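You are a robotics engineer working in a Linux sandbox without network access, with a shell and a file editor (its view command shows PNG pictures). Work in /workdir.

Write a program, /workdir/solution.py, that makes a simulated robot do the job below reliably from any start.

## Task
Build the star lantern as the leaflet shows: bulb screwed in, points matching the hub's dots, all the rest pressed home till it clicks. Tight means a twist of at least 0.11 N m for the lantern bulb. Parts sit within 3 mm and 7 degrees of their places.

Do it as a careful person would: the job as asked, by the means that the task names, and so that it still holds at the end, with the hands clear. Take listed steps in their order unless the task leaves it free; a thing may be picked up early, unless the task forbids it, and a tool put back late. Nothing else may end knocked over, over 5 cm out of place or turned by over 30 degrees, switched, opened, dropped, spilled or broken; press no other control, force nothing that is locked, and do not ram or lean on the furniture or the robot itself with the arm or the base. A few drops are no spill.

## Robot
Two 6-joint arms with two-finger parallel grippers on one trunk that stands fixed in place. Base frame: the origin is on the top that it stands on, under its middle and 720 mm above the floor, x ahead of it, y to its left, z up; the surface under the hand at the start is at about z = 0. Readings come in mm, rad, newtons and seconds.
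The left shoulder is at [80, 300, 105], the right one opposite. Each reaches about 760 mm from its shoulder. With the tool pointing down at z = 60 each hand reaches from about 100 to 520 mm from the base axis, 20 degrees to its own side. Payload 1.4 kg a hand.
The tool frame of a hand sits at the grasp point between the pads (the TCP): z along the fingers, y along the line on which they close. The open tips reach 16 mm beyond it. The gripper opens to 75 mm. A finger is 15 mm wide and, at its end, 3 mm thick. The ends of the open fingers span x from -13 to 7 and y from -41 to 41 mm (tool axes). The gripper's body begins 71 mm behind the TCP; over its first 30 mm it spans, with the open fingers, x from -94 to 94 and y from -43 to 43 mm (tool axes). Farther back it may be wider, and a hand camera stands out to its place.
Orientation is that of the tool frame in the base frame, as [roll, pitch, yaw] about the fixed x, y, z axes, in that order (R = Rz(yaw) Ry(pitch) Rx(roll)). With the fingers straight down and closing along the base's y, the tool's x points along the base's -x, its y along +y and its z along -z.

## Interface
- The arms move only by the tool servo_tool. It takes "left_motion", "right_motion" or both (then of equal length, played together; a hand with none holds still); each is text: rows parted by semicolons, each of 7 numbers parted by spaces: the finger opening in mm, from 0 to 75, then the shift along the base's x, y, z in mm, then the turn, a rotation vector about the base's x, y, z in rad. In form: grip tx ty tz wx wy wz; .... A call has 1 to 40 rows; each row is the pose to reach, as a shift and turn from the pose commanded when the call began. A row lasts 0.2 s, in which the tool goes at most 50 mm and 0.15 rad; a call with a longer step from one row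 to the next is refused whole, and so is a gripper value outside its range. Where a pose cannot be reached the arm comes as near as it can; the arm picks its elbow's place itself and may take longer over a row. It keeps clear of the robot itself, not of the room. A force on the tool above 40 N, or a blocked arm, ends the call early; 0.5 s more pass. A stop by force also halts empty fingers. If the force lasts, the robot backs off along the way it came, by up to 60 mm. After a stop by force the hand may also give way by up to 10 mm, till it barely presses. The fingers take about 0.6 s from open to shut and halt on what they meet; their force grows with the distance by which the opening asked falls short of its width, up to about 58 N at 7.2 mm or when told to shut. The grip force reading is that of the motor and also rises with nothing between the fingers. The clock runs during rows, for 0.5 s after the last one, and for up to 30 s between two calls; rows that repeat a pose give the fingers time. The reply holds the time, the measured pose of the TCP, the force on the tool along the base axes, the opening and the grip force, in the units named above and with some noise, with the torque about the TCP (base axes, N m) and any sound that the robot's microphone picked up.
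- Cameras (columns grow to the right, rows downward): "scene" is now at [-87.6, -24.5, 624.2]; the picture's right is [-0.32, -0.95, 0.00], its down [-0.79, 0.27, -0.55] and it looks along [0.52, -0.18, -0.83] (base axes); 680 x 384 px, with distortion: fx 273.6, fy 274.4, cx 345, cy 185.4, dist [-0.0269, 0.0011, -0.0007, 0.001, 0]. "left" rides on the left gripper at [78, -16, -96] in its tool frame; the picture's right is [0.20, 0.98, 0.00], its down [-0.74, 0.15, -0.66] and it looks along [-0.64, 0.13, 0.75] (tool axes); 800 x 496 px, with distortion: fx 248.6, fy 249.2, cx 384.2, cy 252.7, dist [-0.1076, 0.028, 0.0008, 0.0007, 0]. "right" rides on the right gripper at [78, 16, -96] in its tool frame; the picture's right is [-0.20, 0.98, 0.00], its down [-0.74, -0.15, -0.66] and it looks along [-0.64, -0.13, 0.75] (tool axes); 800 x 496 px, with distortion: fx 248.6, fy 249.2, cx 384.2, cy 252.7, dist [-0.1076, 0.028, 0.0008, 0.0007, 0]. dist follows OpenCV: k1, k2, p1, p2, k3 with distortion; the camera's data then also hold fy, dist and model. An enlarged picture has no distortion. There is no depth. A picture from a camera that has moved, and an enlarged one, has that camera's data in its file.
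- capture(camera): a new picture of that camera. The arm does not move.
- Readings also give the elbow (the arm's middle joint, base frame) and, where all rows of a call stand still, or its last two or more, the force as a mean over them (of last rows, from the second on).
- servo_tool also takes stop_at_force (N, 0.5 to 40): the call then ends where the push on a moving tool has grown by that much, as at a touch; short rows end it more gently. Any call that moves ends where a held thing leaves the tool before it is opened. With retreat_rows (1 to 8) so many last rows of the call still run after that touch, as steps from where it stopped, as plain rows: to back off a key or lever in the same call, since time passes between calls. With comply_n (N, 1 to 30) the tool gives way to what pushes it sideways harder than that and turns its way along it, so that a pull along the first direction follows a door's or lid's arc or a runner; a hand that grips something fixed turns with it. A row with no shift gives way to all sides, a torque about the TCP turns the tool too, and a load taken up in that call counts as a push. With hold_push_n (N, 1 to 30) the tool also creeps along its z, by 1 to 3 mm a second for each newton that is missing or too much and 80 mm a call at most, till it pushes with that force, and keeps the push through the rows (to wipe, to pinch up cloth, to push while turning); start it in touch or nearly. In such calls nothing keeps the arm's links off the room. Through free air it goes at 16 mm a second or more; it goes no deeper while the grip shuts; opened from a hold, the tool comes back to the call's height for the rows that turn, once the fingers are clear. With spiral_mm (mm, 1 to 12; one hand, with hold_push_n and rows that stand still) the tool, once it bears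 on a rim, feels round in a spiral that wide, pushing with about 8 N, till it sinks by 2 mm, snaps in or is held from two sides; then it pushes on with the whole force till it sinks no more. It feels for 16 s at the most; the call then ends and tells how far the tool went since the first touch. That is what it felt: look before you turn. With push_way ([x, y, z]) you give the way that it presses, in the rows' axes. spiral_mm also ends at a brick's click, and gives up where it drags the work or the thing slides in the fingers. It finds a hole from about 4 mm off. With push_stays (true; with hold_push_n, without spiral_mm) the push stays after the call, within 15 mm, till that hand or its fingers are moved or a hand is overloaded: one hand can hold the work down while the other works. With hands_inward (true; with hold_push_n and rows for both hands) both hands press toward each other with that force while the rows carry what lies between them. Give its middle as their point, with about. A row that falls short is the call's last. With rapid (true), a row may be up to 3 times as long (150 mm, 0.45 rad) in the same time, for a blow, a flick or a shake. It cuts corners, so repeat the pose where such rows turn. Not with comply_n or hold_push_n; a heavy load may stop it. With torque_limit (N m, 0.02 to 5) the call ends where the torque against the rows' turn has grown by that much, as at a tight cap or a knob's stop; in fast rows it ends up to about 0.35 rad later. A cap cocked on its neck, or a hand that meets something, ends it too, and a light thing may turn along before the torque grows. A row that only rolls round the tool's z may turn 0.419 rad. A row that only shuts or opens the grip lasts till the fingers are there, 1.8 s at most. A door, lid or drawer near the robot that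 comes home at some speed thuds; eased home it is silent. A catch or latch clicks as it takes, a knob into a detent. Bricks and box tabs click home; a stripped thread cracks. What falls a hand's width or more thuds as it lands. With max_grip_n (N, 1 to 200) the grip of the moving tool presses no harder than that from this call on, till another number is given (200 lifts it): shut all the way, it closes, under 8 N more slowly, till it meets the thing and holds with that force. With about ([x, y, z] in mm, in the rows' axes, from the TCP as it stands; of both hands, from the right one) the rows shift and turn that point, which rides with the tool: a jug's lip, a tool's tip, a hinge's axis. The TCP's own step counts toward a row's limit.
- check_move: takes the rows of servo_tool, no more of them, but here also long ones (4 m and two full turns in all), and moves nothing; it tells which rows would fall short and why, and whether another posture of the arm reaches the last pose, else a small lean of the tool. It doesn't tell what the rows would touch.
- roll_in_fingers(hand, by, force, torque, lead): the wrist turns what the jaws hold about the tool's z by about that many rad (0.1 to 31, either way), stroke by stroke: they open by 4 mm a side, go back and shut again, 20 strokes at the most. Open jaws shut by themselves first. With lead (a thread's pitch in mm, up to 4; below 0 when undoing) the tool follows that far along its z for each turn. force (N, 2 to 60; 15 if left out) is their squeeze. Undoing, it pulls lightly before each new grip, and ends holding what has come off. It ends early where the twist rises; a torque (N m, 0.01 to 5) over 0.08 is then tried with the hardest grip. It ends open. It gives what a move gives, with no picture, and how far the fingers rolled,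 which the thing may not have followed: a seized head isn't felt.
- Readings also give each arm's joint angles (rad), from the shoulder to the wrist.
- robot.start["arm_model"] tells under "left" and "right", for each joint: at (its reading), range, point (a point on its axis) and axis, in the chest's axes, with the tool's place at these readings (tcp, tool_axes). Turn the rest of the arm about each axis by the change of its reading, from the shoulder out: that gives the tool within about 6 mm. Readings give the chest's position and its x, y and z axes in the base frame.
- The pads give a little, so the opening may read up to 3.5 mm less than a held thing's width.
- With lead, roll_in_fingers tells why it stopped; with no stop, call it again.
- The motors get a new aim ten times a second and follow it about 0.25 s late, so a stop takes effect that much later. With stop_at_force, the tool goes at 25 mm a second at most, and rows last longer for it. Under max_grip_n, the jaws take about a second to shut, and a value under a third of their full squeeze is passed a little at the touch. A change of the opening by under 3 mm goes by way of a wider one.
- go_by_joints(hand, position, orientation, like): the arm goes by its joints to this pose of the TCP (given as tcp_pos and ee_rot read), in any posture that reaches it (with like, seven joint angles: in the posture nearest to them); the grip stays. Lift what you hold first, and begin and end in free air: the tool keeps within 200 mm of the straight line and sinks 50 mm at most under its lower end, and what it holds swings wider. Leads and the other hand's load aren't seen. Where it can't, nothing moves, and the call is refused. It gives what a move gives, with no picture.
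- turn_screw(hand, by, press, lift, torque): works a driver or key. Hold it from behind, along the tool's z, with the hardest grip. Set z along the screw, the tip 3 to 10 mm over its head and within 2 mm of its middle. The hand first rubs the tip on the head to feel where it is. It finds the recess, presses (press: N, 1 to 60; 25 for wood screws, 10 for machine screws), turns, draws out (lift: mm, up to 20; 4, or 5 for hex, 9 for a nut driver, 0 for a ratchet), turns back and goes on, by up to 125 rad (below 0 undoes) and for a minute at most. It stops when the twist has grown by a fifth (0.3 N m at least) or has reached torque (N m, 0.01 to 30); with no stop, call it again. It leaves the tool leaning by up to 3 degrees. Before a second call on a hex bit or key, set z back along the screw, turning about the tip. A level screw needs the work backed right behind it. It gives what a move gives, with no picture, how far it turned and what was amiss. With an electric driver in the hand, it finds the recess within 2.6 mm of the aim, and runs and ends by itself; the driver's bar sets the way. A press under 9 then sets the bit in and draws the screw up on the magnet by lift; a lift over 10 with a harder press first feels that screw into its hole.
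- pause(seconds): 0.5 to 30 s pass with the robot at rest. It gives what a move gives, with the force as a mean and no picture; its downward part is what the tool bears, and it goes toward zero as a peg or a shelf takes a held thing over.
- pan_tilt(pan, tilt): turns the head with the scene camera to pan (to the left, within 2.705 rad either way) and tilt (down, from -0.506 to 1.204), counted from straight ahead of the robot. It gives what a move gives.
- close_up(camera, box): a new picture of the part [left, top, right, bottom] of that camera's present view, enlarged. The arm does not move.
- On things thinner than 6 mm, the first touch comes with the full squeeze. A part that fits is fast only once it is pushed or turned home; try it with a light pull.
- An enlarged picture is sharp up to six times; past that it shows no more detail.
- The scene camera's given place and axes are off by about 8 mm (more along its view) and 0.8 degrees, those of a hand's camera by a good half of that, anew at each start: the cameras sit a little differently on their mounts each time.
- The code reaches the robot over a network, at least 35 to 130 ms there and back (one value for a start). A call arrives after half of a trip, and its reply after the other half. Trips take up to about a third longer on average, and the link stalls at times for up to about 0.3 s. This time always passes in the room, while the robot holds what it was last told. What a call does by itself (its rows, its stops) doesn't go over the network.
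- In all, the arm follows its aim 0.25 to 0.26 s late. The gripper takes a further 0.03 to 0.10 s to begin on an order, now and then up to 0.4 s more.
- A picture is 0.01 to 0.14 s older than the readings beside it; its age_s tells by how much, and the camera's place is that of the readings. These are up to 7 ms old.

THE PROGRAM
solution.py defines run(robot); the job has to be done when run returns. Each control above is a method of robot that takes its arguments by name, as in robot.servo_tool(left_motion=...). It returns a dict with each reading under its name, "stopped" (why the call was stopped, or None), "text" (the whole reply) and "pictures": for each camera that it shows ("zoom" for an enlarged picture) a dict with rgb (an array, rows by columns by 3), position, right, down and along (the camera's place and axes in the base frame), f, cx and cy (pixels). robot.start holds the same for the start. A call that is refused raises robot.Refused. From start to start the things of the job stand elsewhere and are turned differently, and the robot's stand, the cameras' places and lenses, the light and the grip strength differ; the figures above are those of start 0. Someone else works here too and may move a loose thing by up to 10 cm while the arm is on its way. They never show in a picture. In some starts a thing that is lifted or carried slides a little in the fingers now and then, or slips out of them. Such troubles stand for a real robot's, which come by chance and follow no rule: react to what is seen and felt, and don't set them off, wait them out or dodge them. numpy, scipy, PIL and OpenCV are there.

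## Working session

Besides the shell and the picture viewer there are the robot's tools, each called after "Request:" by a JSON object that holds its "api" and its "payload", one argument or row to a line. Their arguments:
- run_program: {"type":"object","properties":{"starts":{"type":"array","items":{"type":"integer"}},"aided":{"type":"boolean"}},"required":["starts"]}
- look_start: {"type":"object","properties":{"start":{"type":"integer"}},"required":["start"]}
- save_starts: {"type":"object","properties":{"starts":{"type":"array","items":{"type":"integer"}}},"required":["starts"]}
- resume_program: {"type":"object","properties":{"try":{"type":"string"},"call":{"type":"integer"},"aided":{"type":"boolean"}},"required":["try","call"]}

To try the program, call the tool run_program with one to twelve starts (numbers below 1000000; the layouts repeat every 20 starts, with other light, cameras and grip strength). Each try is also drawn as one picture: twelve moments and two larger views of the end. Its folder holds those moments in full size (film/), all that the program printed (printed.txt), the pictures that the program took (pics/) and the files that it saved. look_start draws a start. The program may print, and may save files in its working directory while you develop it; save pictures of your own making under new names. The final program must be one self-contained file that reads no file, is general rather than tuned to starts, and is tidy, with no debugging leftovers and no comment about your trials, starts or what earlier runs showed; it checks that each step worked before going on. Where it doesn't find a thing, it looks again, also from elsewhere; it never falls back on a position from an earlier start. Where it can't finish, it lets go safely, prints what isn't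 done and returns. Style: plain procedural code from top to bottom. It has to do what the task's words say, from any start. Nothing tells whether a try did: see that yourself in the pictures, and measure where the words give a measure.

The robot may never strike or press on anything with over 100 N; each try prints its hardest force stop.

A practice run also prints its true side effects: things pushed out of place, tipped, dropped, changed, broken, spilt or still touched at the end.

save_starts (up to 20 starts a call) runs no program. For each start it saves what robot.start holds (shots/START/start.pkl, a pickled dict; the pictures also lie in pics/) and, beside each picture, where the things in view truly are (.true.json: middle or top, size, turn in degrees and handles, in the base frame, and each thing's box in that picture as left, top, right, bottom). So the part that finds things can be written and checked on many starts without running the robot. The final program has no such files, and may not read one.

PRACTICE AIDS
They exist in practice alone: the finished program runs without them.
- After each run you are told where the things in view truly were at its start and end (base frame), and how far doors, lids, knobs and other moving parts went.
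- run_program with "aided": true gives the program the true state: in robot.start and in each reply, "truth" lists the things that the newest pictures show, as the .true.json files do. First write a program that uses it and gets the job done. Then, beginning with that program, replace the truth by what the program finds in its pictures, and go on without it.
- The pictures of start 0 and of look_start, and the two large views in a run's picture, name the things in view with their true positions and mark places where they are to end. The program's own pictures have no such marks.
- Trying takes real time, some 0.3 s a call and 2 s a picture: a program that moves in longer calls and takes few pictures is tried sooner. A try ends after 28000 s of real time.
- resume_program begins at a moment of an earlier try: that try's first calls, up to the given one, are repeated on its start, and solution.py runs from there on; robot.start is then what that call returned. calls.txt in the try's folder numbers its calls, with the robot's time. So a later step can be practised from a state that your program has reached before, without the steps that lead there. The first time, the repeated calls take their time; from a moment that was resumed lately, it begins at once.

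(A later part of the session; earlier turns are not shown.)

```bash
cd /workdir/dev; cat g_skills.py
```

```text
from f_plan import *
# ---------------------------------------------------------------- going places

def held_part(job, hand):
    return next((part for part in job["parts"] if part["state"] == "held" and part["hand"] == hand), None)


def miss(job, hand, T):
    """How far the fingertips are from where T wants them, a turn counting as it would at 40 mm."""
    now = tool(job, hand)
    return norm(apply(now, [0, 0, 12]) - apply(T, [0, 0, 12])) + 40 * norm(turn_of(T @ inv(now)))


def move_to(job, hand, T, grip=None, tolerance=2.0, tries=1, mm=25.0):
    """Goes straight to T, and makes up for what is missing so many times."""
    path = line_to(job, hand, T)
    if path is None or not glide(job, hand, path, grip, mm):
        return False
    for _ in range(tries):
        if not tolerance < miss(job, hand, T) < 12 or not glide(job, hand, path[-1:]):
            break
    dbg_note("moved, off by", (tool(job, hand)[:3, 3] - T[:3, 3]).round(1), np.degrees(turn_of(tool(job, hand) @ inv(T))).round(1))
    return miss(job, hand, T) < 8


def rise(job, hand, height, grip=None):
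    path = line_to(job, hand, raised(job, hand, tool(job, hand), height))
    return path is not None and glide(job, hand, path, grip, 20.0)


def way_out(T):
    """Upward, as far as that lies along the pads of a tool at T."""
    return unit(UP - T[2, 1] * T[:3, 1])


def draw_back(job, hand, height=45):
    """Takes the open fingers off a part."""
    T = tool(job, hand)
    path = line_to(job, hand, shift(*14 * way_out(T)) @ T) if abs(T[2, 1]) > 0.15 else None
    if path is not None:
        glide(job, hand, path, mm=10.0, ease=False)
    rise(job, hand, height - (tool(job, hand) - T)[2, 3])


def travel(job, hand, goal, grip=None):
    """Takes the hand, with what it holds, by a free way to the goal (joint angles)."""
    part = held_part(job, hand)
    load = apply(part["pose"], MESH[part["kind"]]["points"]) if part else np.zeros((0, 3))
    path = None if goal is None or joint_room(goal) < 0 else route(job, hand, goal, height_map(job, hand), load)
    if path is None or not glide(job, hand, path, grip):
        dbg_note("no way", hand, goal, path is None)
        return False
    if np.abs(joints(job, hand) - goal).max() > 0.025:
        dbg_note("late", (joints(job, hand) - goal).round(3))
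        glide(job, hand, [goal])
    return np.abs(joints(job, hand) - goal).max() < 0.06


def park(job, hand):
    goal = job[hand]["parking"]
    return np.abs(joints(job, hand) - goal).max() < 0.08 or travel(job, hand, goal)


def call_on(job, hand):
    """Gets the other hand out of this one's way."""
    return park(job, HANDS[hand == "left"])


# ---------------------------------------------------------------- calibrating and searching

def star_mesh(job):
    return join(HUB, *(moved(MESH[part["kind"]], part["pose"]) for part in job["parts"] if part["state"] == "mounted"))


def find_hub(job):
    for place in ((330, -130), (330, 130), (330, -330), (330, 330), (200, 0), (480, 0)):
        for pose in find_in(job, scene_view(job, (*place, 0), 640), "hub"):
            view = look(job, "scene", pose[:3, 3], 80)
            fits = [fit_resting(job, view, "hub", pose @ spin("z", 72 * k), ()) for k in range(5)]
            pose, _, known = max(fits, key=lambda fit: fit[1])
            job["cal"][HUB_PLACE] = *pose[:2, 3], math.radians(yaw_of(pose))
            job["hub_found"] = True
            pose, _, known = refit(view, HUB, pose, 15, 1)
            learn_from_hub(job, view, inv(view["pose"]) @ pose, known)
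            return True
    return False


def sight_fingers(job, hand):
    """Learns how the hand's camera sits, from where it sees the fingers."""
    mesh, half = finger_mesh(gap(job, hand)), gap(job, hand) / 2
    view = look(job, hand, apply(tool(job, hand), [[x, y, z] for x, z in ((0, 16), (7, -30)) for y in (-half, half)]), 18)
    to_camera = inv(view["pose"]) @ tool(job, hand)
    guesses = [frame(np.array(offset)) @ to_camera for offset in [(0, 0, 0)] + [(x, y, 0) for x in (-4, 4) for y in (-4, 4)]]
    stiff = spread(8, 0.8)
    seen, quality, known = max((fit_pose(view, mesh, T, stiff, (30, 16, 8, 4), prior=to_camera) for T in guesses), key=lambda fit: fit[1])
    dbg_fit(view, mesh, seen, (), quality)
    if quality > 0.3:
        learn(job, view, lambda cal: inv(camera_pose(view, cal)) @ true_tool(hand, view["joints"], cal), seen, known, False)
    dbg_note("fingers", hand, "%.2f" % quality, job["cal"][SEAT[hand]][:3].round(1), np.degrees(job["cal"][SEAT[hand]][3:]).round(2))
    return quality > 0.3


def sight_hub(job, hand):
    """Learns the arm's errors from where its camera sees the hub."""
    H = hub_pose(job["cal"])
    view = look(job, hand, H[:3, 3], 95)
    covers = robot_cover(job, view) if view else []
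    for _, pose in match(view, "hub", [H], 50, covers, level=False) if view else ():
        pose, quality, known = refit(view, HUB, pose, 10, 4, covers, (24, 14, 7, 4))
        dbg_note("hub", hand, "%.2f" % quality, (pose[:3, 3] - H[:3, 3]).round(1), np.degrees(turn_of(pose @ inv(H))).round(1))
        if quality > 0.45:
            learn_from_hub(job, view, inv(view["pose"]) @ pose, known)
            return True
    return False


def viewpoint(job, hand, place, bearing, lean, back):
    """Joint angles from which the hand's camera sees a place from behind the fingers. bearing counts from the way in
    which the place lies from the shoulder; the hand stays back by so much, or by more if it can't reach."""
    heights = height_map(job, hand)
    way = place[:2] - shoulder(hand)[:2]
    heading = math.degrees(math.atan2(way[1], way[0]))
    for short in range(0, 300, 20):
        T = (shift(place[0], place[1], 115) @ spin("z", heading) @ shift(-short) @ spin("y", -lean) @ spin("z", bearing) @
             shift(-back) @ DOWN)
        q = true_joints(hand, T, job["cal"])
        points = apply(T, gripper_points(hand, 75, 75, 25))
        if joint_room(q) > 0.08 and clearance(heights, points) > 15 and off_upper_arm(hand, q, points) > 40:
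            return q
    return None


def calibrate(job, hand):
    call_on(job, hand)
    sights = 0
    for k, (bearing, lean, back) in enumerate(((0, 20, 40), (60, 10, 20), (-60, 10, 20), (0, 0, 150), (-25, 30, 0), (25, 5, 80))):
        if sights < 4 and travel(job, hand, viewpoint(job, hand, hub_pose(job["cal"])[:3, 3], bearing, lean, back), 70):
            if k < 2 or not job[hand]["seen"]:
                job[hand]["seen"] |= sight_fingers(job, hand)
            sights += sight_hub(job, hand)
    return sights >= 2 and job[hand]["seen"]


def all_found(job, kinds):
    return not any(missing(job, kind) > 0 for kind in kinds)


def look_round(job, kinds, places):
    for x, y in places:
        if not all_found(job, kinds):
            take_stock(job, scene_view(job, apply(hub_pose(job["cal"]), [x, y, 0]), 620))


def search(job, kinds):
    """Looks over the table, with the head and then with the hands, till no part of these kinds is missing."""
    H = hub_pose(job["cal"])
    for hand in HANDS:
        park(job, hand)
    look_round(job, kinds, ((90, -170), (90, 230), (-170, -170), (-170, 230), (0, -430), (0, 470), (-250, -450), (280, 330)))
    for back, bearing in ((130, 0), (40, 45), (40, -45)):
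        for x, y in ((0, -350), (-100, -500), (120, -480), (-280, -480), (-200, -250), (110, -170), (0, 400), (-200, 350), (200, 300), (-200, 0)):
            place = apply(H, [x, y, 0])
            hand = min(HANDS, key=lambda arm: norm(place - shoulder(arm)))
            if not all_found(job, kinds) and call_on(job, hand) and travel(job, hand, viewpoint(job, hand, place, bearing, 10, back)):
                take_stock(job, look(job, hand, place, 170))
    return all_found(job, kinds)


# ---------------------------------------------------------------- taking a part and putting it down

SQUEEZE = 30


def forget(job, part):
    job["parts"] = [other for other in job["parts"] if other is not part]
    return False


def sight_loose(job, hand, part):
    """Finds a loose part anew with a hand's camera. One that is not near its place any more is forgotten."""
    kind, old = part["kind"], part["pose"]
    place = middle_of(kind, old)
    view = look(job, hand, place, RADIUS[kind] + 22)
    sure, pose = recognise(job, view, kind, place, 20, part) if view else (0, None)
    if sure < 0.43:
        view = look(job, hand, place, RADIUS[kind] + 130)
        pose = next(find_in(job, view, kind, part), None) if view else None
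    if pose is None:
        job["mirages"].append((kind, place))
        return forget(job, part)
    part["pose"] = unspun(kind, old, pose)
    for other in doubles(job, kind, middle_of(kind, pose), part):
        if other["state"] == "loose":
            forget(job, other)
    return True


def take(job, part, grasp):
    """Grips a loose part and lifts it. Gives False if it isn't in the hand; what was seen of it is then noted."""
    hand, kind = grasp["hand"], part["kind"]
    above = raised(job, hand, shift(*(way_out(grasp["goal"]) - UP) * 20) @ grasp["goal"], 55)
    if not (call_on(job, hand) and travel(job, hand, true_joints(hand, above, job["cal"]), grasp["opening"])):
        job["failures"].append((hand, grasp["goal"]))
        return False
    if not sight_loose(job, hand, part):
        return False
    (cost,), (goal,) = reach_costs(job, hand, np.array([settled(job, part) @ grasp["tool"]]), np.array([grasp["width"]]))
    more, opening = room_cost(job, hand, goal, grasp, height_map(job, hand, part)) if cost < math.inf else (0, None)
    change = norm(turn_of(goal @ inv(grasp["goal"])))
    dbg_note("seen from above", kind, (goal - grasp["goal"])[:3, 3].round(1), np.degrees(turn_of(goal @ inv(grasp["goal"]))).round(1), cost, more)
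    if cost + more > grasp["cost"] + 5 or change > 0.35 or norm((goal - grasp["goal"])[:3, 3]) > 25:
        job["failures"].append((hand, grasp["goal"]))
        return False
    hold = inv(settled(job, part)) @ goal
    out = way_out(goal)
    top = ((apply(settled(job, part), MESH[kind]["points"]) - apply(goal, [0, 0, 16])) @ out).max()
    for k, height in enumerate((np.clip(top + 4, 12, 24), 0, 0, 0)):
        if not move_to(job, hand, shift(*height * out) @ part["pose"] @ hold, opening, tries=2):
            break
        view = look(job, hand, middle_of(kind, part["pose"]), RADIUS[kind] + 8)
        fits = [fit_resting(job, view, kind, shift(*step * view["pose"][:3, 1]) @ part["pose"], robot_cover(job, view), (20, 10, 5), 3.0)
                for step in (0, -2.5, 2.5) if view]
        pose, quality, _ = max(fits, key=lambda fit: fit[1] + 0.03 * (fit is fits[0]), default=(None, 0, 0))
        if quality < (0.5 if kind == "battery" else 0.3):
            break
        part["pose"] = unspun(kind, part["pose"], pose)
        off = apply(inv(tool(job, hand)) @ shift(*height * out) @ part["pose"] @ hold, grasp["centre"]) - grasp["centre"]
        dbg_note("approach", round(height), "quality %.2f" % quality, "off", off.round(1))
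        if height == 0 and (np.abs(off) < np.array([1.8, 2.4, 1.1]) + 0.6 * k).all():
            return grip(job, hand, part, grasp)
    job["failures"].append((hand, grasp["goal"]))
    draw_back(job, hand)
    return False


def push(job, part):
    """Pushes a point to where it can be gripped better, and tells whether that was tried."""
    way = plan_push(job, part)
    if way is None:
        return False
    hand, pusher, way = way
    start = settled(job, part) @ pusher
    job["failures"].append((hand, start))
    there = call_on(job, hand) and travel(job, hand, true_joints(hand, raised(job, hand, start, 55), job["cal"]), 40)
    if there and sight_loose(job, hand, part) and norm((settled(job, part) @ pusher - start)[:3, 3]) < 12:
        start = settled(job, part) @ pusher
        set_grip(job, hand, 0, max_grip_n=12)
        if move_to(job, hand, shift(z=22) @ start) and move_to(job, hand, start, mm=10.0):
            move_to(job, hand, shift(*way) @ start, tries=0, mm=4.0)
            move_to(job, hand, shift(*way - 8 * unit(way)) @ start, tries=0)
            part["pose"] = shift(*way * 0.6) @ part["pose"]
        rise(job, hand, 70)
        set_grip(job, hand, 60)
        sight_loose(job, hand, part)
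    return True


def grip(job, hand, part, grasp):
    kind, origin = part["kind"], tool(job, hand)
    seen = inv(origin) @ part["pose"]
    opening = job[hand]["grip"]
    set_grip(job, hand, 0, max_grip_n=SQUEEZE)
    dbg_note("gripped", kind, gap(job, hand), job["reading"][hand + "_grasp_force"])
    if not -3.5 < gap(job, hand) - grasp["width"] < 1.8:
        set_grip(job, hand, opening)
        job["failures"].append((hand, grasp["goal"]))
        draw_back(job, hand)
        return False
    centre = apply(grasp["hold"], grasp["centre"])
    at = apply(seen, centre)
    if grasp["axis"] is None:
        turn = turn_between(seen[:3, :3] @ grasp["hold"][:3, 1], [0, 1, 0])
    else:
        axis = seen[:3, :3] @ grasp["axis"]
        turn = turn_between(axis, axis * [1, 0, 1])
    part.update(state="held", hand=hand, pose=shift(y=-at[1]) @ turned(seen, turn, at), centre=centre, width=gap(job, hand),
                origin=origin, opening=opening)
    rise(job, hand, 45)
    return check_hold(job, part, first=True)


def still_held(job, part):
    """Whether the fingers still have the part; if not, they open and it is forgotten."""
    if gap(job, part["hand"]) > part["width"] - 3.5:
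        return True
    dbg_note("LOST", part["kind"], gap(job, part["hand"]))
    set_grip(job, part["hand"], part["opening"])
    return forget(job, part)


def centred(view, T, part, pose, share):
    """A held part's pose, moved along the line of sight by a share of the way to where it is midway between the pads."""
    at = apply(pose, part["centre"])
    ray = unit(at - view["pose"][:3, 3])
    way = np.clip(-apply(inv(T), at)[1] / (ray @ T[:3, 1]), -7, 7)
    return shift(*ray * way * share * (0.3 if part["kind"] == "tassel" else 1)) @ pose


def sight_held(job, view, part, covers=(), first=False):
    """Finds how the part sits in the fingers. After the first time it is taken to stay so, unless it has plainly slid
    down between the pads or swung about them."""
    kind, T = part["kind"], tool(job, part["hand"])
    mesh = EDGES[kind]
    pose = old = T @ part["pose"]
    at = apply(old, part["centre"])
    covers = robot_cover(job, view) + list(covers)
    ray = unit(at - view["pose"][:3, 3])
    if first:
        for share in (0.8, 0.5):
            pose, quality, _ = refit(view, mesh, pose, (1.5, 0.6, 1.2), (1.2, 4, 1.2), covers, (20, 10, 5), T, part["centre"], old)
            pose = centred(view, T, part, pose, share)
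    else:
        quality = refit(view, mesh, old, 0.15, 0.2, covers, (4,), T, part["centre"])[1]
    if first or quality < 0.8 * part["quality"]:
        axes = turned(T, turn_between(T[:3, 2], -way_out(T)), at)
        guesses = [turned(old, T[:3, 1] * a, at) for a in np.radians([0, -8, 8, -16, 16, -28, 28])]
        kept, least = pose, quality + (0.03 if first else 0.1)
        nudged = [shift(*step * view["pose"][:3, 1]) @ turned(old, T[:3, 1] * a, at) for step, a in ((0, 0), (-2, 0), (2, 0), (1.5, 0.1), (-1.5, -0.1))]
        for guess in nudged + [guess for _, guess in match(view, kind, guesses, 15, covers, level=False)[:4]]:
            prior = shift(*(at - apply(guess, part["centre"]))) @ guess
            slid, better, _ = refit(view, mesh, guess, (1, 0.5, 4), (1.2, 6, 1.2), covers, (24, 12, 6, 4), axes, part["centre"], prior)
            plain = np.linalg.norm(np.cross(apply(slid, mesh["points"]) - apply(kept, mesh["points"]), ray), axis=1).max() > 1.3
            if plain and better > least:
                pose, quality, least = centred(view, T, part, slid, 0.6), better, better
    change = inv(T) @ pose @ inv(part["pose"])
    dbg_note("held", kind, "%.2f" % quality, (apply(change, apply(inv(T), at)) - apply(inv(T), at)).round(1), np.degrees(turn_of(change)).round(1))
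    part.update(pose=inv(T) @ unspun(kind, old, pose), quality=quality if first else part["quality"])


def check_hold(job, part, first=False):
    if not still_held(job, part):
        return False
    sight_held(job, look(job, part["hand"], apply(pose_of(job, part), MESH[part["kind"]]["points"]), 10), part, first=first)
    return True


def carry(job, part, T, height):
    """Takes the held part to where the tool is so high above T."""
    hand = part["hand"]
    arrived = travel(job, hand, true_joints(hand, raised(job, hand, T, height), job["cal"]))
    if not arrived and still_held(job, part):
        arrived = travel(job, hand, true_joints(hand, raised(job, hand, T, height), job["cal"]))
    return still_held(job, part) and arrived


def relax(job, hand):
    """Stops pushing."""
    bear_on(job, hand, [(tool(job, hand), 0 * UP, 3)], UP)


def let_go(job, part, opening):
    hand = part["hand"]
    relax(job, hand)
    part.update(state="loose", pose=pose_of(job, part))
    set_grip(job, hand, opening)
    draw_back(job, hand)


def set_down(job, part, T, opening):
    """Lowers the held part from above the tool's pose T till it bears on the ground, and lets go."""
    hand = part["hand"]
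    move_to(job, hand, shift(z=5) @ T)
    bear_on(job, hand, [(T, 0 * UP, 3), (shift(z=-2) @ T, -1.2 * UP, 5)], apply(part["pose"], part["centre"]))
    let_go(job, part, opening)
    sight_loose(job, hand, part)


def put_down(job, part, put, goal):
    """Sets the held part down so that it rests at the goal."""
    if carry(job, part, goal @ inv(part["pose"]), 40) and check_hold(job, part):
        T = goal @ inv(part["pose"])
        set_down(job, part, T if joint_room(true_joints(part["hand"], T, job["cal"])) > 0.02 else put["goal"], put["opening"])


def put_back(job, part):
    """Sets the held part down where it was taken; failing that, right under the hand."""
    if carry(job, part, part["origin"], 40):
        set_down(job, part, part["origin"], part["opening"])
    elif any(other is part for other in job["parts"]):
        points = apply(pose_of(job, part), MESH[part["kind"]]["points"])
        set_down(job, part, shift(z=-max(0.0, clearance(height_map(job, part["hand"]), points))) @ tool(job, part["hand"]), part["opening"])
```

```bash
cd /workdir/dev; cat g2_mount.py
```

```text
from g_skills import *
# ---------------------------------------------------------------- mounting a part
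# While a hand works at the star, job["star"] is the star's pose as that hand's camera last saw it.

# For each kind: how far above its seat it first meets the star, the radius of its joint (below 0 where the part has the
# hole), the tilt with which it is felt in, and the bearings along which it may slide.
ANY_WAY = (0, 135, 270, 45, 180, 315, 90, 225)
JOINT = {"bulb": (7.8, 5, 10, ANY_WAY), "battery": (9.7, 6, 12, ANY_WAY), "ring": (7.3, -32, 4, ANY_WAY),
         "dome": (17, -36, 4, ANY_WAY), "tassel": (5.5, -3.6, 12, (45, -45)), "loop": (5.5, -3.6, 12, (45, -135, -45, 135)),
         **{kind: (7.5, -3, 11, (0,)) for kind in ("red point", "yellow point", "green point")}}
CHARMS = ("tassel", "loop")


def joint_of(kind):
    """The point of a part that has to meet its seat."""
    return np.array([-9.4, 0, 5.3] if "point" in kind else [0, 0, 0], float)


def carrier(job, seat):
    """The point on whose tip a seat lies."""
    return min((part for part in job["parts"] if part["state"] == "mounted" and "point" in part["kind"]),
               key=lambda part: norm(apply(part["seat"], [64, 0, 16]) - seat[:3, 3]))


def true_seat(job, part):
    """The part's seat in the base frame. Those on the points' tips move with the points' play."""
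    if part["kind"] in CHARMS:
        point = carrier(job, part["seat"])
        return job["star"] @ point["pose"] @ inv(point["seat"]) @ part["seat"]
    return job["star"] @ part["seat"]


def off_seat(job, part):
    """How far a part is from its seat: the shift of its joint, and the turn in degrees."""
    kind, pose, base = part["kind"], pose_of(job, part), true_seat(job, part)
    turn = turn_between(base[:3, 2], pose[:3, 2]) if kind in ROUND else turn_of(pose @ inv(base))
    return apply(pose, joint_of(kind)) - apply(base, joint_of(kind)), np.degrees(turn)


def sight_star(job, view, about, covers):
    """Finds the star near where it was seen before, and tells whether it did."""
    mesh, star = star_mesh(job), job["star"]
    pose, quality, _ = refit(view, mesh, star, (3, 3, 2), 0.6, covers, (24, 12, 6, 4), about=about, prior=job["anchor"])
    for a in np.arange(6) * math.pi / 3 if quality < 0.4 else ():
        guess = shift(7 * math.cos(a), 7 * math.sin(a)) @ star
        other, better, _ = refit(view, mesh, guess, (4, 4, 2), (0.6, 0.6, 2), covers, (24, 12, 6, 4), about=about, prior=job["anchor"])
        pose, quality = (other, better) if better > quality + 0.05 else (pose, quality)
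    dbg_note("star", "%.2f" % quality, (apply(pose, about) - apply(job["anchor"], about)).round(1), np.degrees(turn_of(pose @ inv(job["anchor"]))).round(1))
    job["star"] = pose if quality > 0.25 else star
    return quality > 0.25


def sight_seat(job, part, span=28):
    """Sees the held part and the star in one picture, and tells whether both are there."""
    if not still_held(job, part):
        return False
    kind, hand = part["kind"], part["hand"]
    about = apply(part["seat"], joint_of(kind))
    shown = [apply(pose_of(job, part), MESH[kind]["points"]), apply(job["star"], about) + [[x, y, 0] for x in (-span, span) for y in (-span, span)]]
    if kind in CHARMS:
        point = carrier(job, part["seat"])
        shown.append(apply(job["star"] @ point["pose"], MESH[point["kind"]]["points"]))
    view = look(job, hand, np.vstack(shown), 5)
    sight_held(job, view, part, [(star_mesh(job), job["star"])])
    covers = robot_cover(job, view) + [(MESH[kind], pose_of(job, part))]
    if not sight_star(job, view, about, covers):
        return False
    if kind in CHARMS:
        pose, quality, _ = refit(view, MESH[point["kind"]], job["star"] @ point["pose"], (0.4, 0.4, 0.2), (0.2, 0.2, 2), covers,
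                                 (24, 12, 6, 4), about=joint_of(point["kind"]), prior=job["star"] @ point["seat"])
        dbg_note("carrier", "%.2f" % quality, np.degrees(turn_of(inv(point["seat"]) @ inv(job["star"]) @ pose)).round(1))
        point["pose"] = inv(job["star"]) @ pose if quality > 0.3 else point["pose"]
    return True


def tilted(part, base, way, along, height, tilt):
    """The part's pose over its entry, shifted along a way and tilted about the edge that is to catch."""
    entry, radius = JOINT[part["kind"]][:2]
    pivot = apply(base, joint_of(part["kind"])) + radius * way
    turn = np.cross(UP, way) * math.radians(tilt) * np.sign(radius)
    return shift(*(way * along + UP * (entry + height))) @ turned(base, turn, pivot)


def ways_in(job, part):
    """The ways along which the part can be felt in, each with its tilt; the best first."""
    hand, kind, base = part["hand"], part["kind"], true_seat(job, part)
    _, radius, full, bearings = JOINT[kind]
    heights = height_map(job, hand)
    points = gripper_points(hand, round(part["width"]), round(part["width"]), 1)
    if radius > 0:
        points = np.vstack([points, apply(part["pose"], MESH[kind]["points"][MESH[kind]["points"][:, 2] > 15] * [1.3, 1.3, 1])])
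    for share in (1, 0.6, 0.3, 0):
        ways = []
        for bearing in bearings:
            way = (base @ spin("z", bearing))[:3, 0]
            poses = [tilted(part, base, way, 0, height, share * full) @ inv(part["pose"]) for height in (-2, 9)]
            room = min(joint_room(true_joints(hand, T, job["cal"])) for T in poses)
            if room > 0.03 and (share == 0 or clearance(heights, apply(hub_pose(job["cal"]) @ inv(job["star"]) @ poses[0], points)) > 0):
                ways.append((room < 0.15, way, share * full))
        if ways:
            return [(way, tilt) for _, way, tilt in sorted(ways, key=lambda way: way[0])]
    return []


def work_at(job, part, steps):
    """Takes the held part through steps of its own pose, the force on its joint and the rows for it. Then looks."""
    bear_on(job, part["hand"], [(pose @ inv(part["pose"]), force, rows) for pose, force, rows in steps],
            apply(part["pose"], joint_of(part["kind"])))
    return sight_seat(job, part)


def feel_in(job, part, way, tilt, aside):
    """Lowers the tilted part beside its entry, slides it along till the edges meet, rights it and lets it sink. A point
    slides up to the hub's wall and is swept along it. aside shifts all this across the way."""
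    kind, hand = part["kind"], part["hand"]
    radius = JOINT[kind][1]
    dip = abs(radius) * math.sin(math.radians(tilt))
    start = 3.0 if "point" in kind else -1.8 if abs(radius) < 5 else -2.5
    across = np.cross(UP, way)

    def pose(along, height, share=1.0, side=0.0):
        return shift(*across * (aside + side)) @ tilted(part, true_seat(job, part), way, along, height, share * tilt)

    move_to(job, hand, pose(start, 9) @ inv(part["pose"]), tries=0)
    if not sight_seat(job, part):
        return False
    move_to(job, hand, pose(start, 3) @ inv(part["pose"]), tolerance=1.0, mm=5.0)
    if not work_at(job, part, [(pose(start, -dip - 1), -0.5 * UP, 3), (pose(start, -dip - 1.5), -UP, 2)]):
        return False
    dbg_state_of(job, part, "touch", way, tilt)
    if "point" in kind:
        steps = [(pose(-2, -1), -1.5 * way - 0.5 * UP, 6)]
        steps += [(pose(-1, -2.5, 1, 2 * s), s * across - 0.6 * way - 1.2 * UP, 4) for s in (0.7, -0.9, 1.2, -1.0, 0.3)]
        return work_at(job, part, steps + [(pose(0, -3, 0.5), -1.5 * UP, 3), (pose(0, -4, 0), -2 * UP, 3), (pose(0, -5, 0), -2 * UP, 2)])
    return work_at(job, part, [(pose(0, -2 * dip - 0.5), 1.5 * way - UP, 6), (pose(0, -2 * dip - 0.5, 0.5), 1.5 * way - UP, 4),
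                               (pose(0, -3, 0), way - UP, 4), (pose(0, -4, 0), -2 * UP, 4)])


def wiggle(job, part):
    """Rubs the part round and round on its entry, so that one that has only just caught goes in."""
    base = true_seat(job, part)
    sides = [np.array([math.cos(a), math.sin(a), 0]) * min(1.0, 0.5 + a / 12) for a in np.arange(16) * math.pi / 4]
    low = JOINT[part["kind"]][0] - 4
    return work_at(job, part, [(shift(*side + low * UP) @ base, 1.4 * side - 2 * UP, 1) for side in sides] +
                   [(shift(z=low) @ base, -2.5 * UP, 3)])


def has_sunk(job, part):
    off, _ = off_seat(job, part)
    return off[2] < JOINT[part["kind"]][0] - 2.5 and norm(off[:2]) < 3.5


def stays_put(job, part):
    """Whether the part is over its seat and stays there when it is pushed to either side."""
    pose, places = pose_of(job, part), []
    if norm(off_seat(job, part)[0][:2]) > 4.5:
        return False
    for side in (1, -1):
        push = side * unit(tool(job, part["hand"])[:3, 1] * [1, 1, 0])
        if not work_at(job, part, [(shift(*3 * push) @ pose, 1.5 * push - 0.8 * UP, 4)]):
            return False
        places.append(off_seat(job, part)[0][:2])
    dbg_note("socket", places[0].round(1), places[1].round(1))
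    return norm(places[0] - places[1]) < 2 and norm(places[0] + places[1]) < 9 and work_at(job, part, [(pose, -UP, 3)])


def press(job, part, forces, clicks):
    """Presses the part down, harder and harder, till it clicks."""
    T, point = true_seat(job, part) @ inv(part["pose"]), apply(part["pose"], joint_of(part["kind"]))
    for force in forces:
        if job["clicks"] == clicks and norm(off_seat(job, part)[0][:2]) < 4.5:
            bear_on(job, part["hand"], [(T, -force * UP, 3), (T, -force * UP, 1)], point)
            dbg_state_of(job, part, "press %d clicks %d" % (force, job["clicks"] - clicks))
    if job["clicks"] > clicks:
        bear_on(job, part["hand"], [(T, -5 * UP, 3)], point)
    return job["clicks"] > clicks


def fingertips(part):
    """How high on a held part the fingers end."""
    return apply(inv(part["pose"]), [[-5, 0, 16], [7, 0, 16]])[:, 2].min()


def grip_higher(job, part, squeeze=SQUEEZE):
    """Shifts the fingers up on a part that stands on its seat, so that their tips don't bear on what is under it."""
    hand = part["hand"]
    relax(job, hand)
    pose = pose_of(job, part)
    height = np.clip(5.5 - fingertips(part), 1.5, 4) if part["kind"] in CHARMS else 2.5
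    set_grip(job, hand, part["width"] + 5)
    move_to(job, hand, shift(z=height) @ tool(job, hand), tolerance=1.0, mm=5.0)
    set_grip(job, hand, 0, max_grip_n=squeeze)
    part["pose"] = inv(tool(job, hand)) @ pose
    dbg_note("higher", round(height, 1), gap(job, hand))
    return still_held(job, part)


def press_home(job, part, clicks):
    if "point" in part["kind"]:
        press(job, part, (4,), clicks)
        return True
    if part["kind"] in CHARMS:
        return press(job, part, (3, 8), clicks) or (grip_higher(job, part) and press(job, part, (4, 9, 15), clicks))
    return press(job, part, (3, 7, 12, 17), clicks)


def comes_off(job, part):
    """Lifts the held part a little, and tells whether the star stays behind. If it doesn't, it is put down again."""
    hand, star = part["hand"], job["star"]
    about = apply(part["seat"], joint_of(part["kind"]))
    relax(job, hand)
    before = pose_of(job, part)
    rise(job, hand, 9)
    lift = (pose_of(job, part) - before)[:3, 3]
    view = look(job, hand, apply(star, about), 55)
    covers = robot_cover(job, view) + [(MESH[part["kind"]], pose_of(job, part))]
    fits = [refit(view, star_mesh(job), shift(*lift * share) @ star, 3, (tilt, tilt, 1), covers, (24, 12, 6, 4), about=about)
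            for share, tilt in ((0, 0.6), (0.5, 4), (1, 4))]
    pose, quality, _ = max(fits, key=lambda fit: fit[1] + 0.03 * (fit is fits[0]))
    dbg_note("LIFT", lift.round(1), [round(fit[1], 2) for fit in fits], (apply(pose, about) - apply(star, about)).round(1))
    if quality > 0.25 and (apply(pose, about) - apply(star, about))[2] < 3.5:
        return True
    bear_on(job, hand, [(before @ inv(part["pose"]), -UP, 6)], UP)
    wiggle(job, part)
    return False


def press_jammed(job, part, clicks):
    """Presses home a part that sticks in its seat, with a new and harder grip."""
    if part["kind"] == "bulb" or "point" in part["kind"]:
        return True
    return any(grip_higher(job, part, 50) and check_hold(job, part, first=True) and sight_seat(job, part) and
               press(job, part, (5, 10, 17, 26), clicks) for _ in range(2) if held_part(job, part["hand"]))


def sits_right(job, hand, part):
    """Looks at a part that has been let go on its seat."""
    kind, base = part["kind"], true_seat(job, part)
    view = look(job, hand, apply(base, MIDDLE[kind]), RADIUS[kind] + 35)
    covers = robot_cover(job, view) if view else []
    if not view or not sight_star(job, view, apply(part["seat"], joint_of(kind)), covers + [(MESH[kind], base)]):
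        return False
    base = true_seat(job, part)
    fits = [refit(view, EDGES[kind], guess, (1.5, 1.5, 1.5), 3, covers + [(star_mesh(job), job["star"])], (20, 10, 5), about=joint_of(kind))
            for guess in (base, shift(z=JOINT[kind][0]) @ base)]
    part["pose"], quality, _ = max(fits, key=lambda fit: fit[1])
    off, turn = off_seat(job, part)
    dbg_note("RESULT", kind, "%.2f %.2f" % (fits[0][1], fits[1][1]), off.round(1), turn.round(1))
    return quality > 0.25 and norm(off) < 4 and norm(turn) < 5


def bulb_grip(job, yaw, height=41.0):
    return job["star"] @ shift(z=height) @ spin("z", yaw) @ DOWN @ shift(-1)


def bulb_yaws(job, hand):
    """The yaws at which a hand can grip the bulb in its socket."""
    x, y, _ = job["star"][:3, 3] - shoulder(hand)
    yaws = math.degrees(math.atan2(y, x)) - yaw_of(job["star"]) + np.arange(-95, 96, 5)
    return [yaw for yaw in yaws if joint_room(true_joints(hand, bulb_grip(job, yaw), job["cal"])) > 0.08]


def screw_in(job):
    """Turns the bulb, which stands in its socket, clockwise stroke by stroke, bearing down so that the hub stays between
    its pins. The strokes' grip is so light that it slips once the bulb is home; then a firm grip tightens it till the
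    twist is 0.3 N m above that of a free stroke."""
    def yaw_now():
        return np.mean(yaws) + wrap(yaw_of(inv(job["star"]) @ tool(job, hand) @ inv(DOWN)) - np.mean(yaws))

    def twist():
        return job["reading"][hand + "_moment"][2]

    job["star"] = job["anchor"] = hub_pose(job["cal"])
    hand = max(HANDS, key=lambda arm: len(bulb_yaws(job, arm)) - norm(job["star"][:3, 3] - shoulder(arm)) / 100)
    yaws = bulb_yaws(job, hand)
    if len(yaws) < 8 or not call_on(job, hand):
        return False
    if not travel(job, hand, true_joints(hand, raised(job, hand, bulb_grip(job, yaws[-1]), 40), job["cal"]), 34):
        return False
    view = look(job, hand, job["star"][:3, 3], 70)
    sight_star(job, view, np.zeros(3), robot_cover(job, view))
    turned_by, twists, tight = 0.0, [0.13], False
    while turned_by < 1900 and move_to(job, hand, bulb_grip(job, yaws[-1])):
        low = (inv(job["star"]) @ tool(job, hand))[2, 3] - 5.5
        if turned_by > 1050 or twists[-1] > min(twists) + 0.08:
            set_grip(job, hand, 0, max_grip_n=200)
            for k, yaw in enumerate(yaw_now() - 2.5 * np.arange(1, 19)):
                bear_on(job, hand, [(bulb_grip(job, yaw, low), -0.5 * UP, 2), (bulb_grip(job, yaw, low), -0.5 * UP, 1)], UP)
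                tight = twist() > min(twists) + 0.3
                dbg_note("twist", tight, round(yaws[-1] - yaw_now(), 1), job["reading"][hand + "_moment"], tbulb())
                if tight or k > 5 and twist() < min(twists) + 0.06:
                    break
            relax(job, hand)
            if tight:
                break
            set_grip(job, hand, 26)
        set_grip(job, hand, 0, max_grip_n=12)
        if abs(gap(job, hand) - 17.5) > 2.5:
            break
        first = yaw_now()
        stroke = np.linspace(first, yaws[0], 1 + math.ceil((first - yaws[0]) / 6.2))[1:]
        bear_on(job, hand, [(bulb_grip(job, yaw, low), -0.5 * UP, 1) for yaw in stroke], UP)
        turned_by += max(30.0, first - yaw_now())
        twists.append(float(np.clip(twist(), 0.05, 0.3)))
        dbg_note("turned", round(turned_by), gap(job, hand), job["reading"][hand + "_moment"], tbulb())
        relax(job, hand)
        set_grip(job, hand, 34)
        glide(job, hand, [true_joints(hand, bulb_grip(job, yaw), job["cal"]) for yaw in yaws if yaw > yaw_now()] or [joints(job, hand)])
    set_grip(job, hand, 34)
    rise(job, hand, 45)
    return tight


def mount(job, part, put, seat):
    """Brings the held part to its seat and makes it fast there. If that fails it may still be in the hand."""
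    hand, kind, clicks = part["hand"], part["kind"], job["clicks"]
    part["seat"], job["star"], job["anchor"] = seat, hub_pose(job["cal"]), hub_pose(job["cal"])
    ready = carry(job, part, job["star"] @ seat @ inv(part["pose"]), JOINT[kind][0] + 30) and sight_seat(job, part, 60)
    ways = ways_in(job, part) if ready else []
    job["anchor"] = job["star"]
    dbg_checkpoint(job, "hover " + kind)
    asides = (0, 0, 1.5, -1.5, 0, 3, -3) if len(ways) < 3 else (0, 0, 0, 0, 2, -2)
    lowest = fingertips(part) - 3.5
    for attempt, ((way, tilt), aside) in enumerate(zip(ways * 7, asides)):
        seen = feel_in(job, part, way, tilt, aside)
        dbg_state_of(job, part, "felt in")
        if seen and job["clicks"] == clicks and not has_sunk(job, part) and norm(off_seat(job, part)[0][:2]) < 4:
            seen = wiggle(job, part)
            dbg_state_of(job, part, "wiggled")
        if kind == "bulb":
            done = seen and stays_put(job, part)
        else:
            done = (job["clicks"] > clicks or seen and (has_sunk(job, part) or stays_put(job, part))) and press_home(job, part, clicks)
        stuck = held_part(job, hand) and not done and not comes_off(job, part)
        done = done or stuck and press_jammed(job, part, clicks)
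        if not held_part(job, hand):
            break
        if done or stuck:
            let_go(job, part, put["opening"])
            seated = sits_right(job, hand, part) or done and "point" not in kind
            part["state"] = "jammed" if stuck and not seated else "loose"
            return seated
        rise(job, hand, 3 + 30 * (attempt % 2))
        if not seen or fingertips(part) < lowest or attempt % 2 and not check_hold(job, part, first=True):
            break
    job["failures"].append((hand, put["goal"]))
    rise(job, hand, 30)
    return False
```

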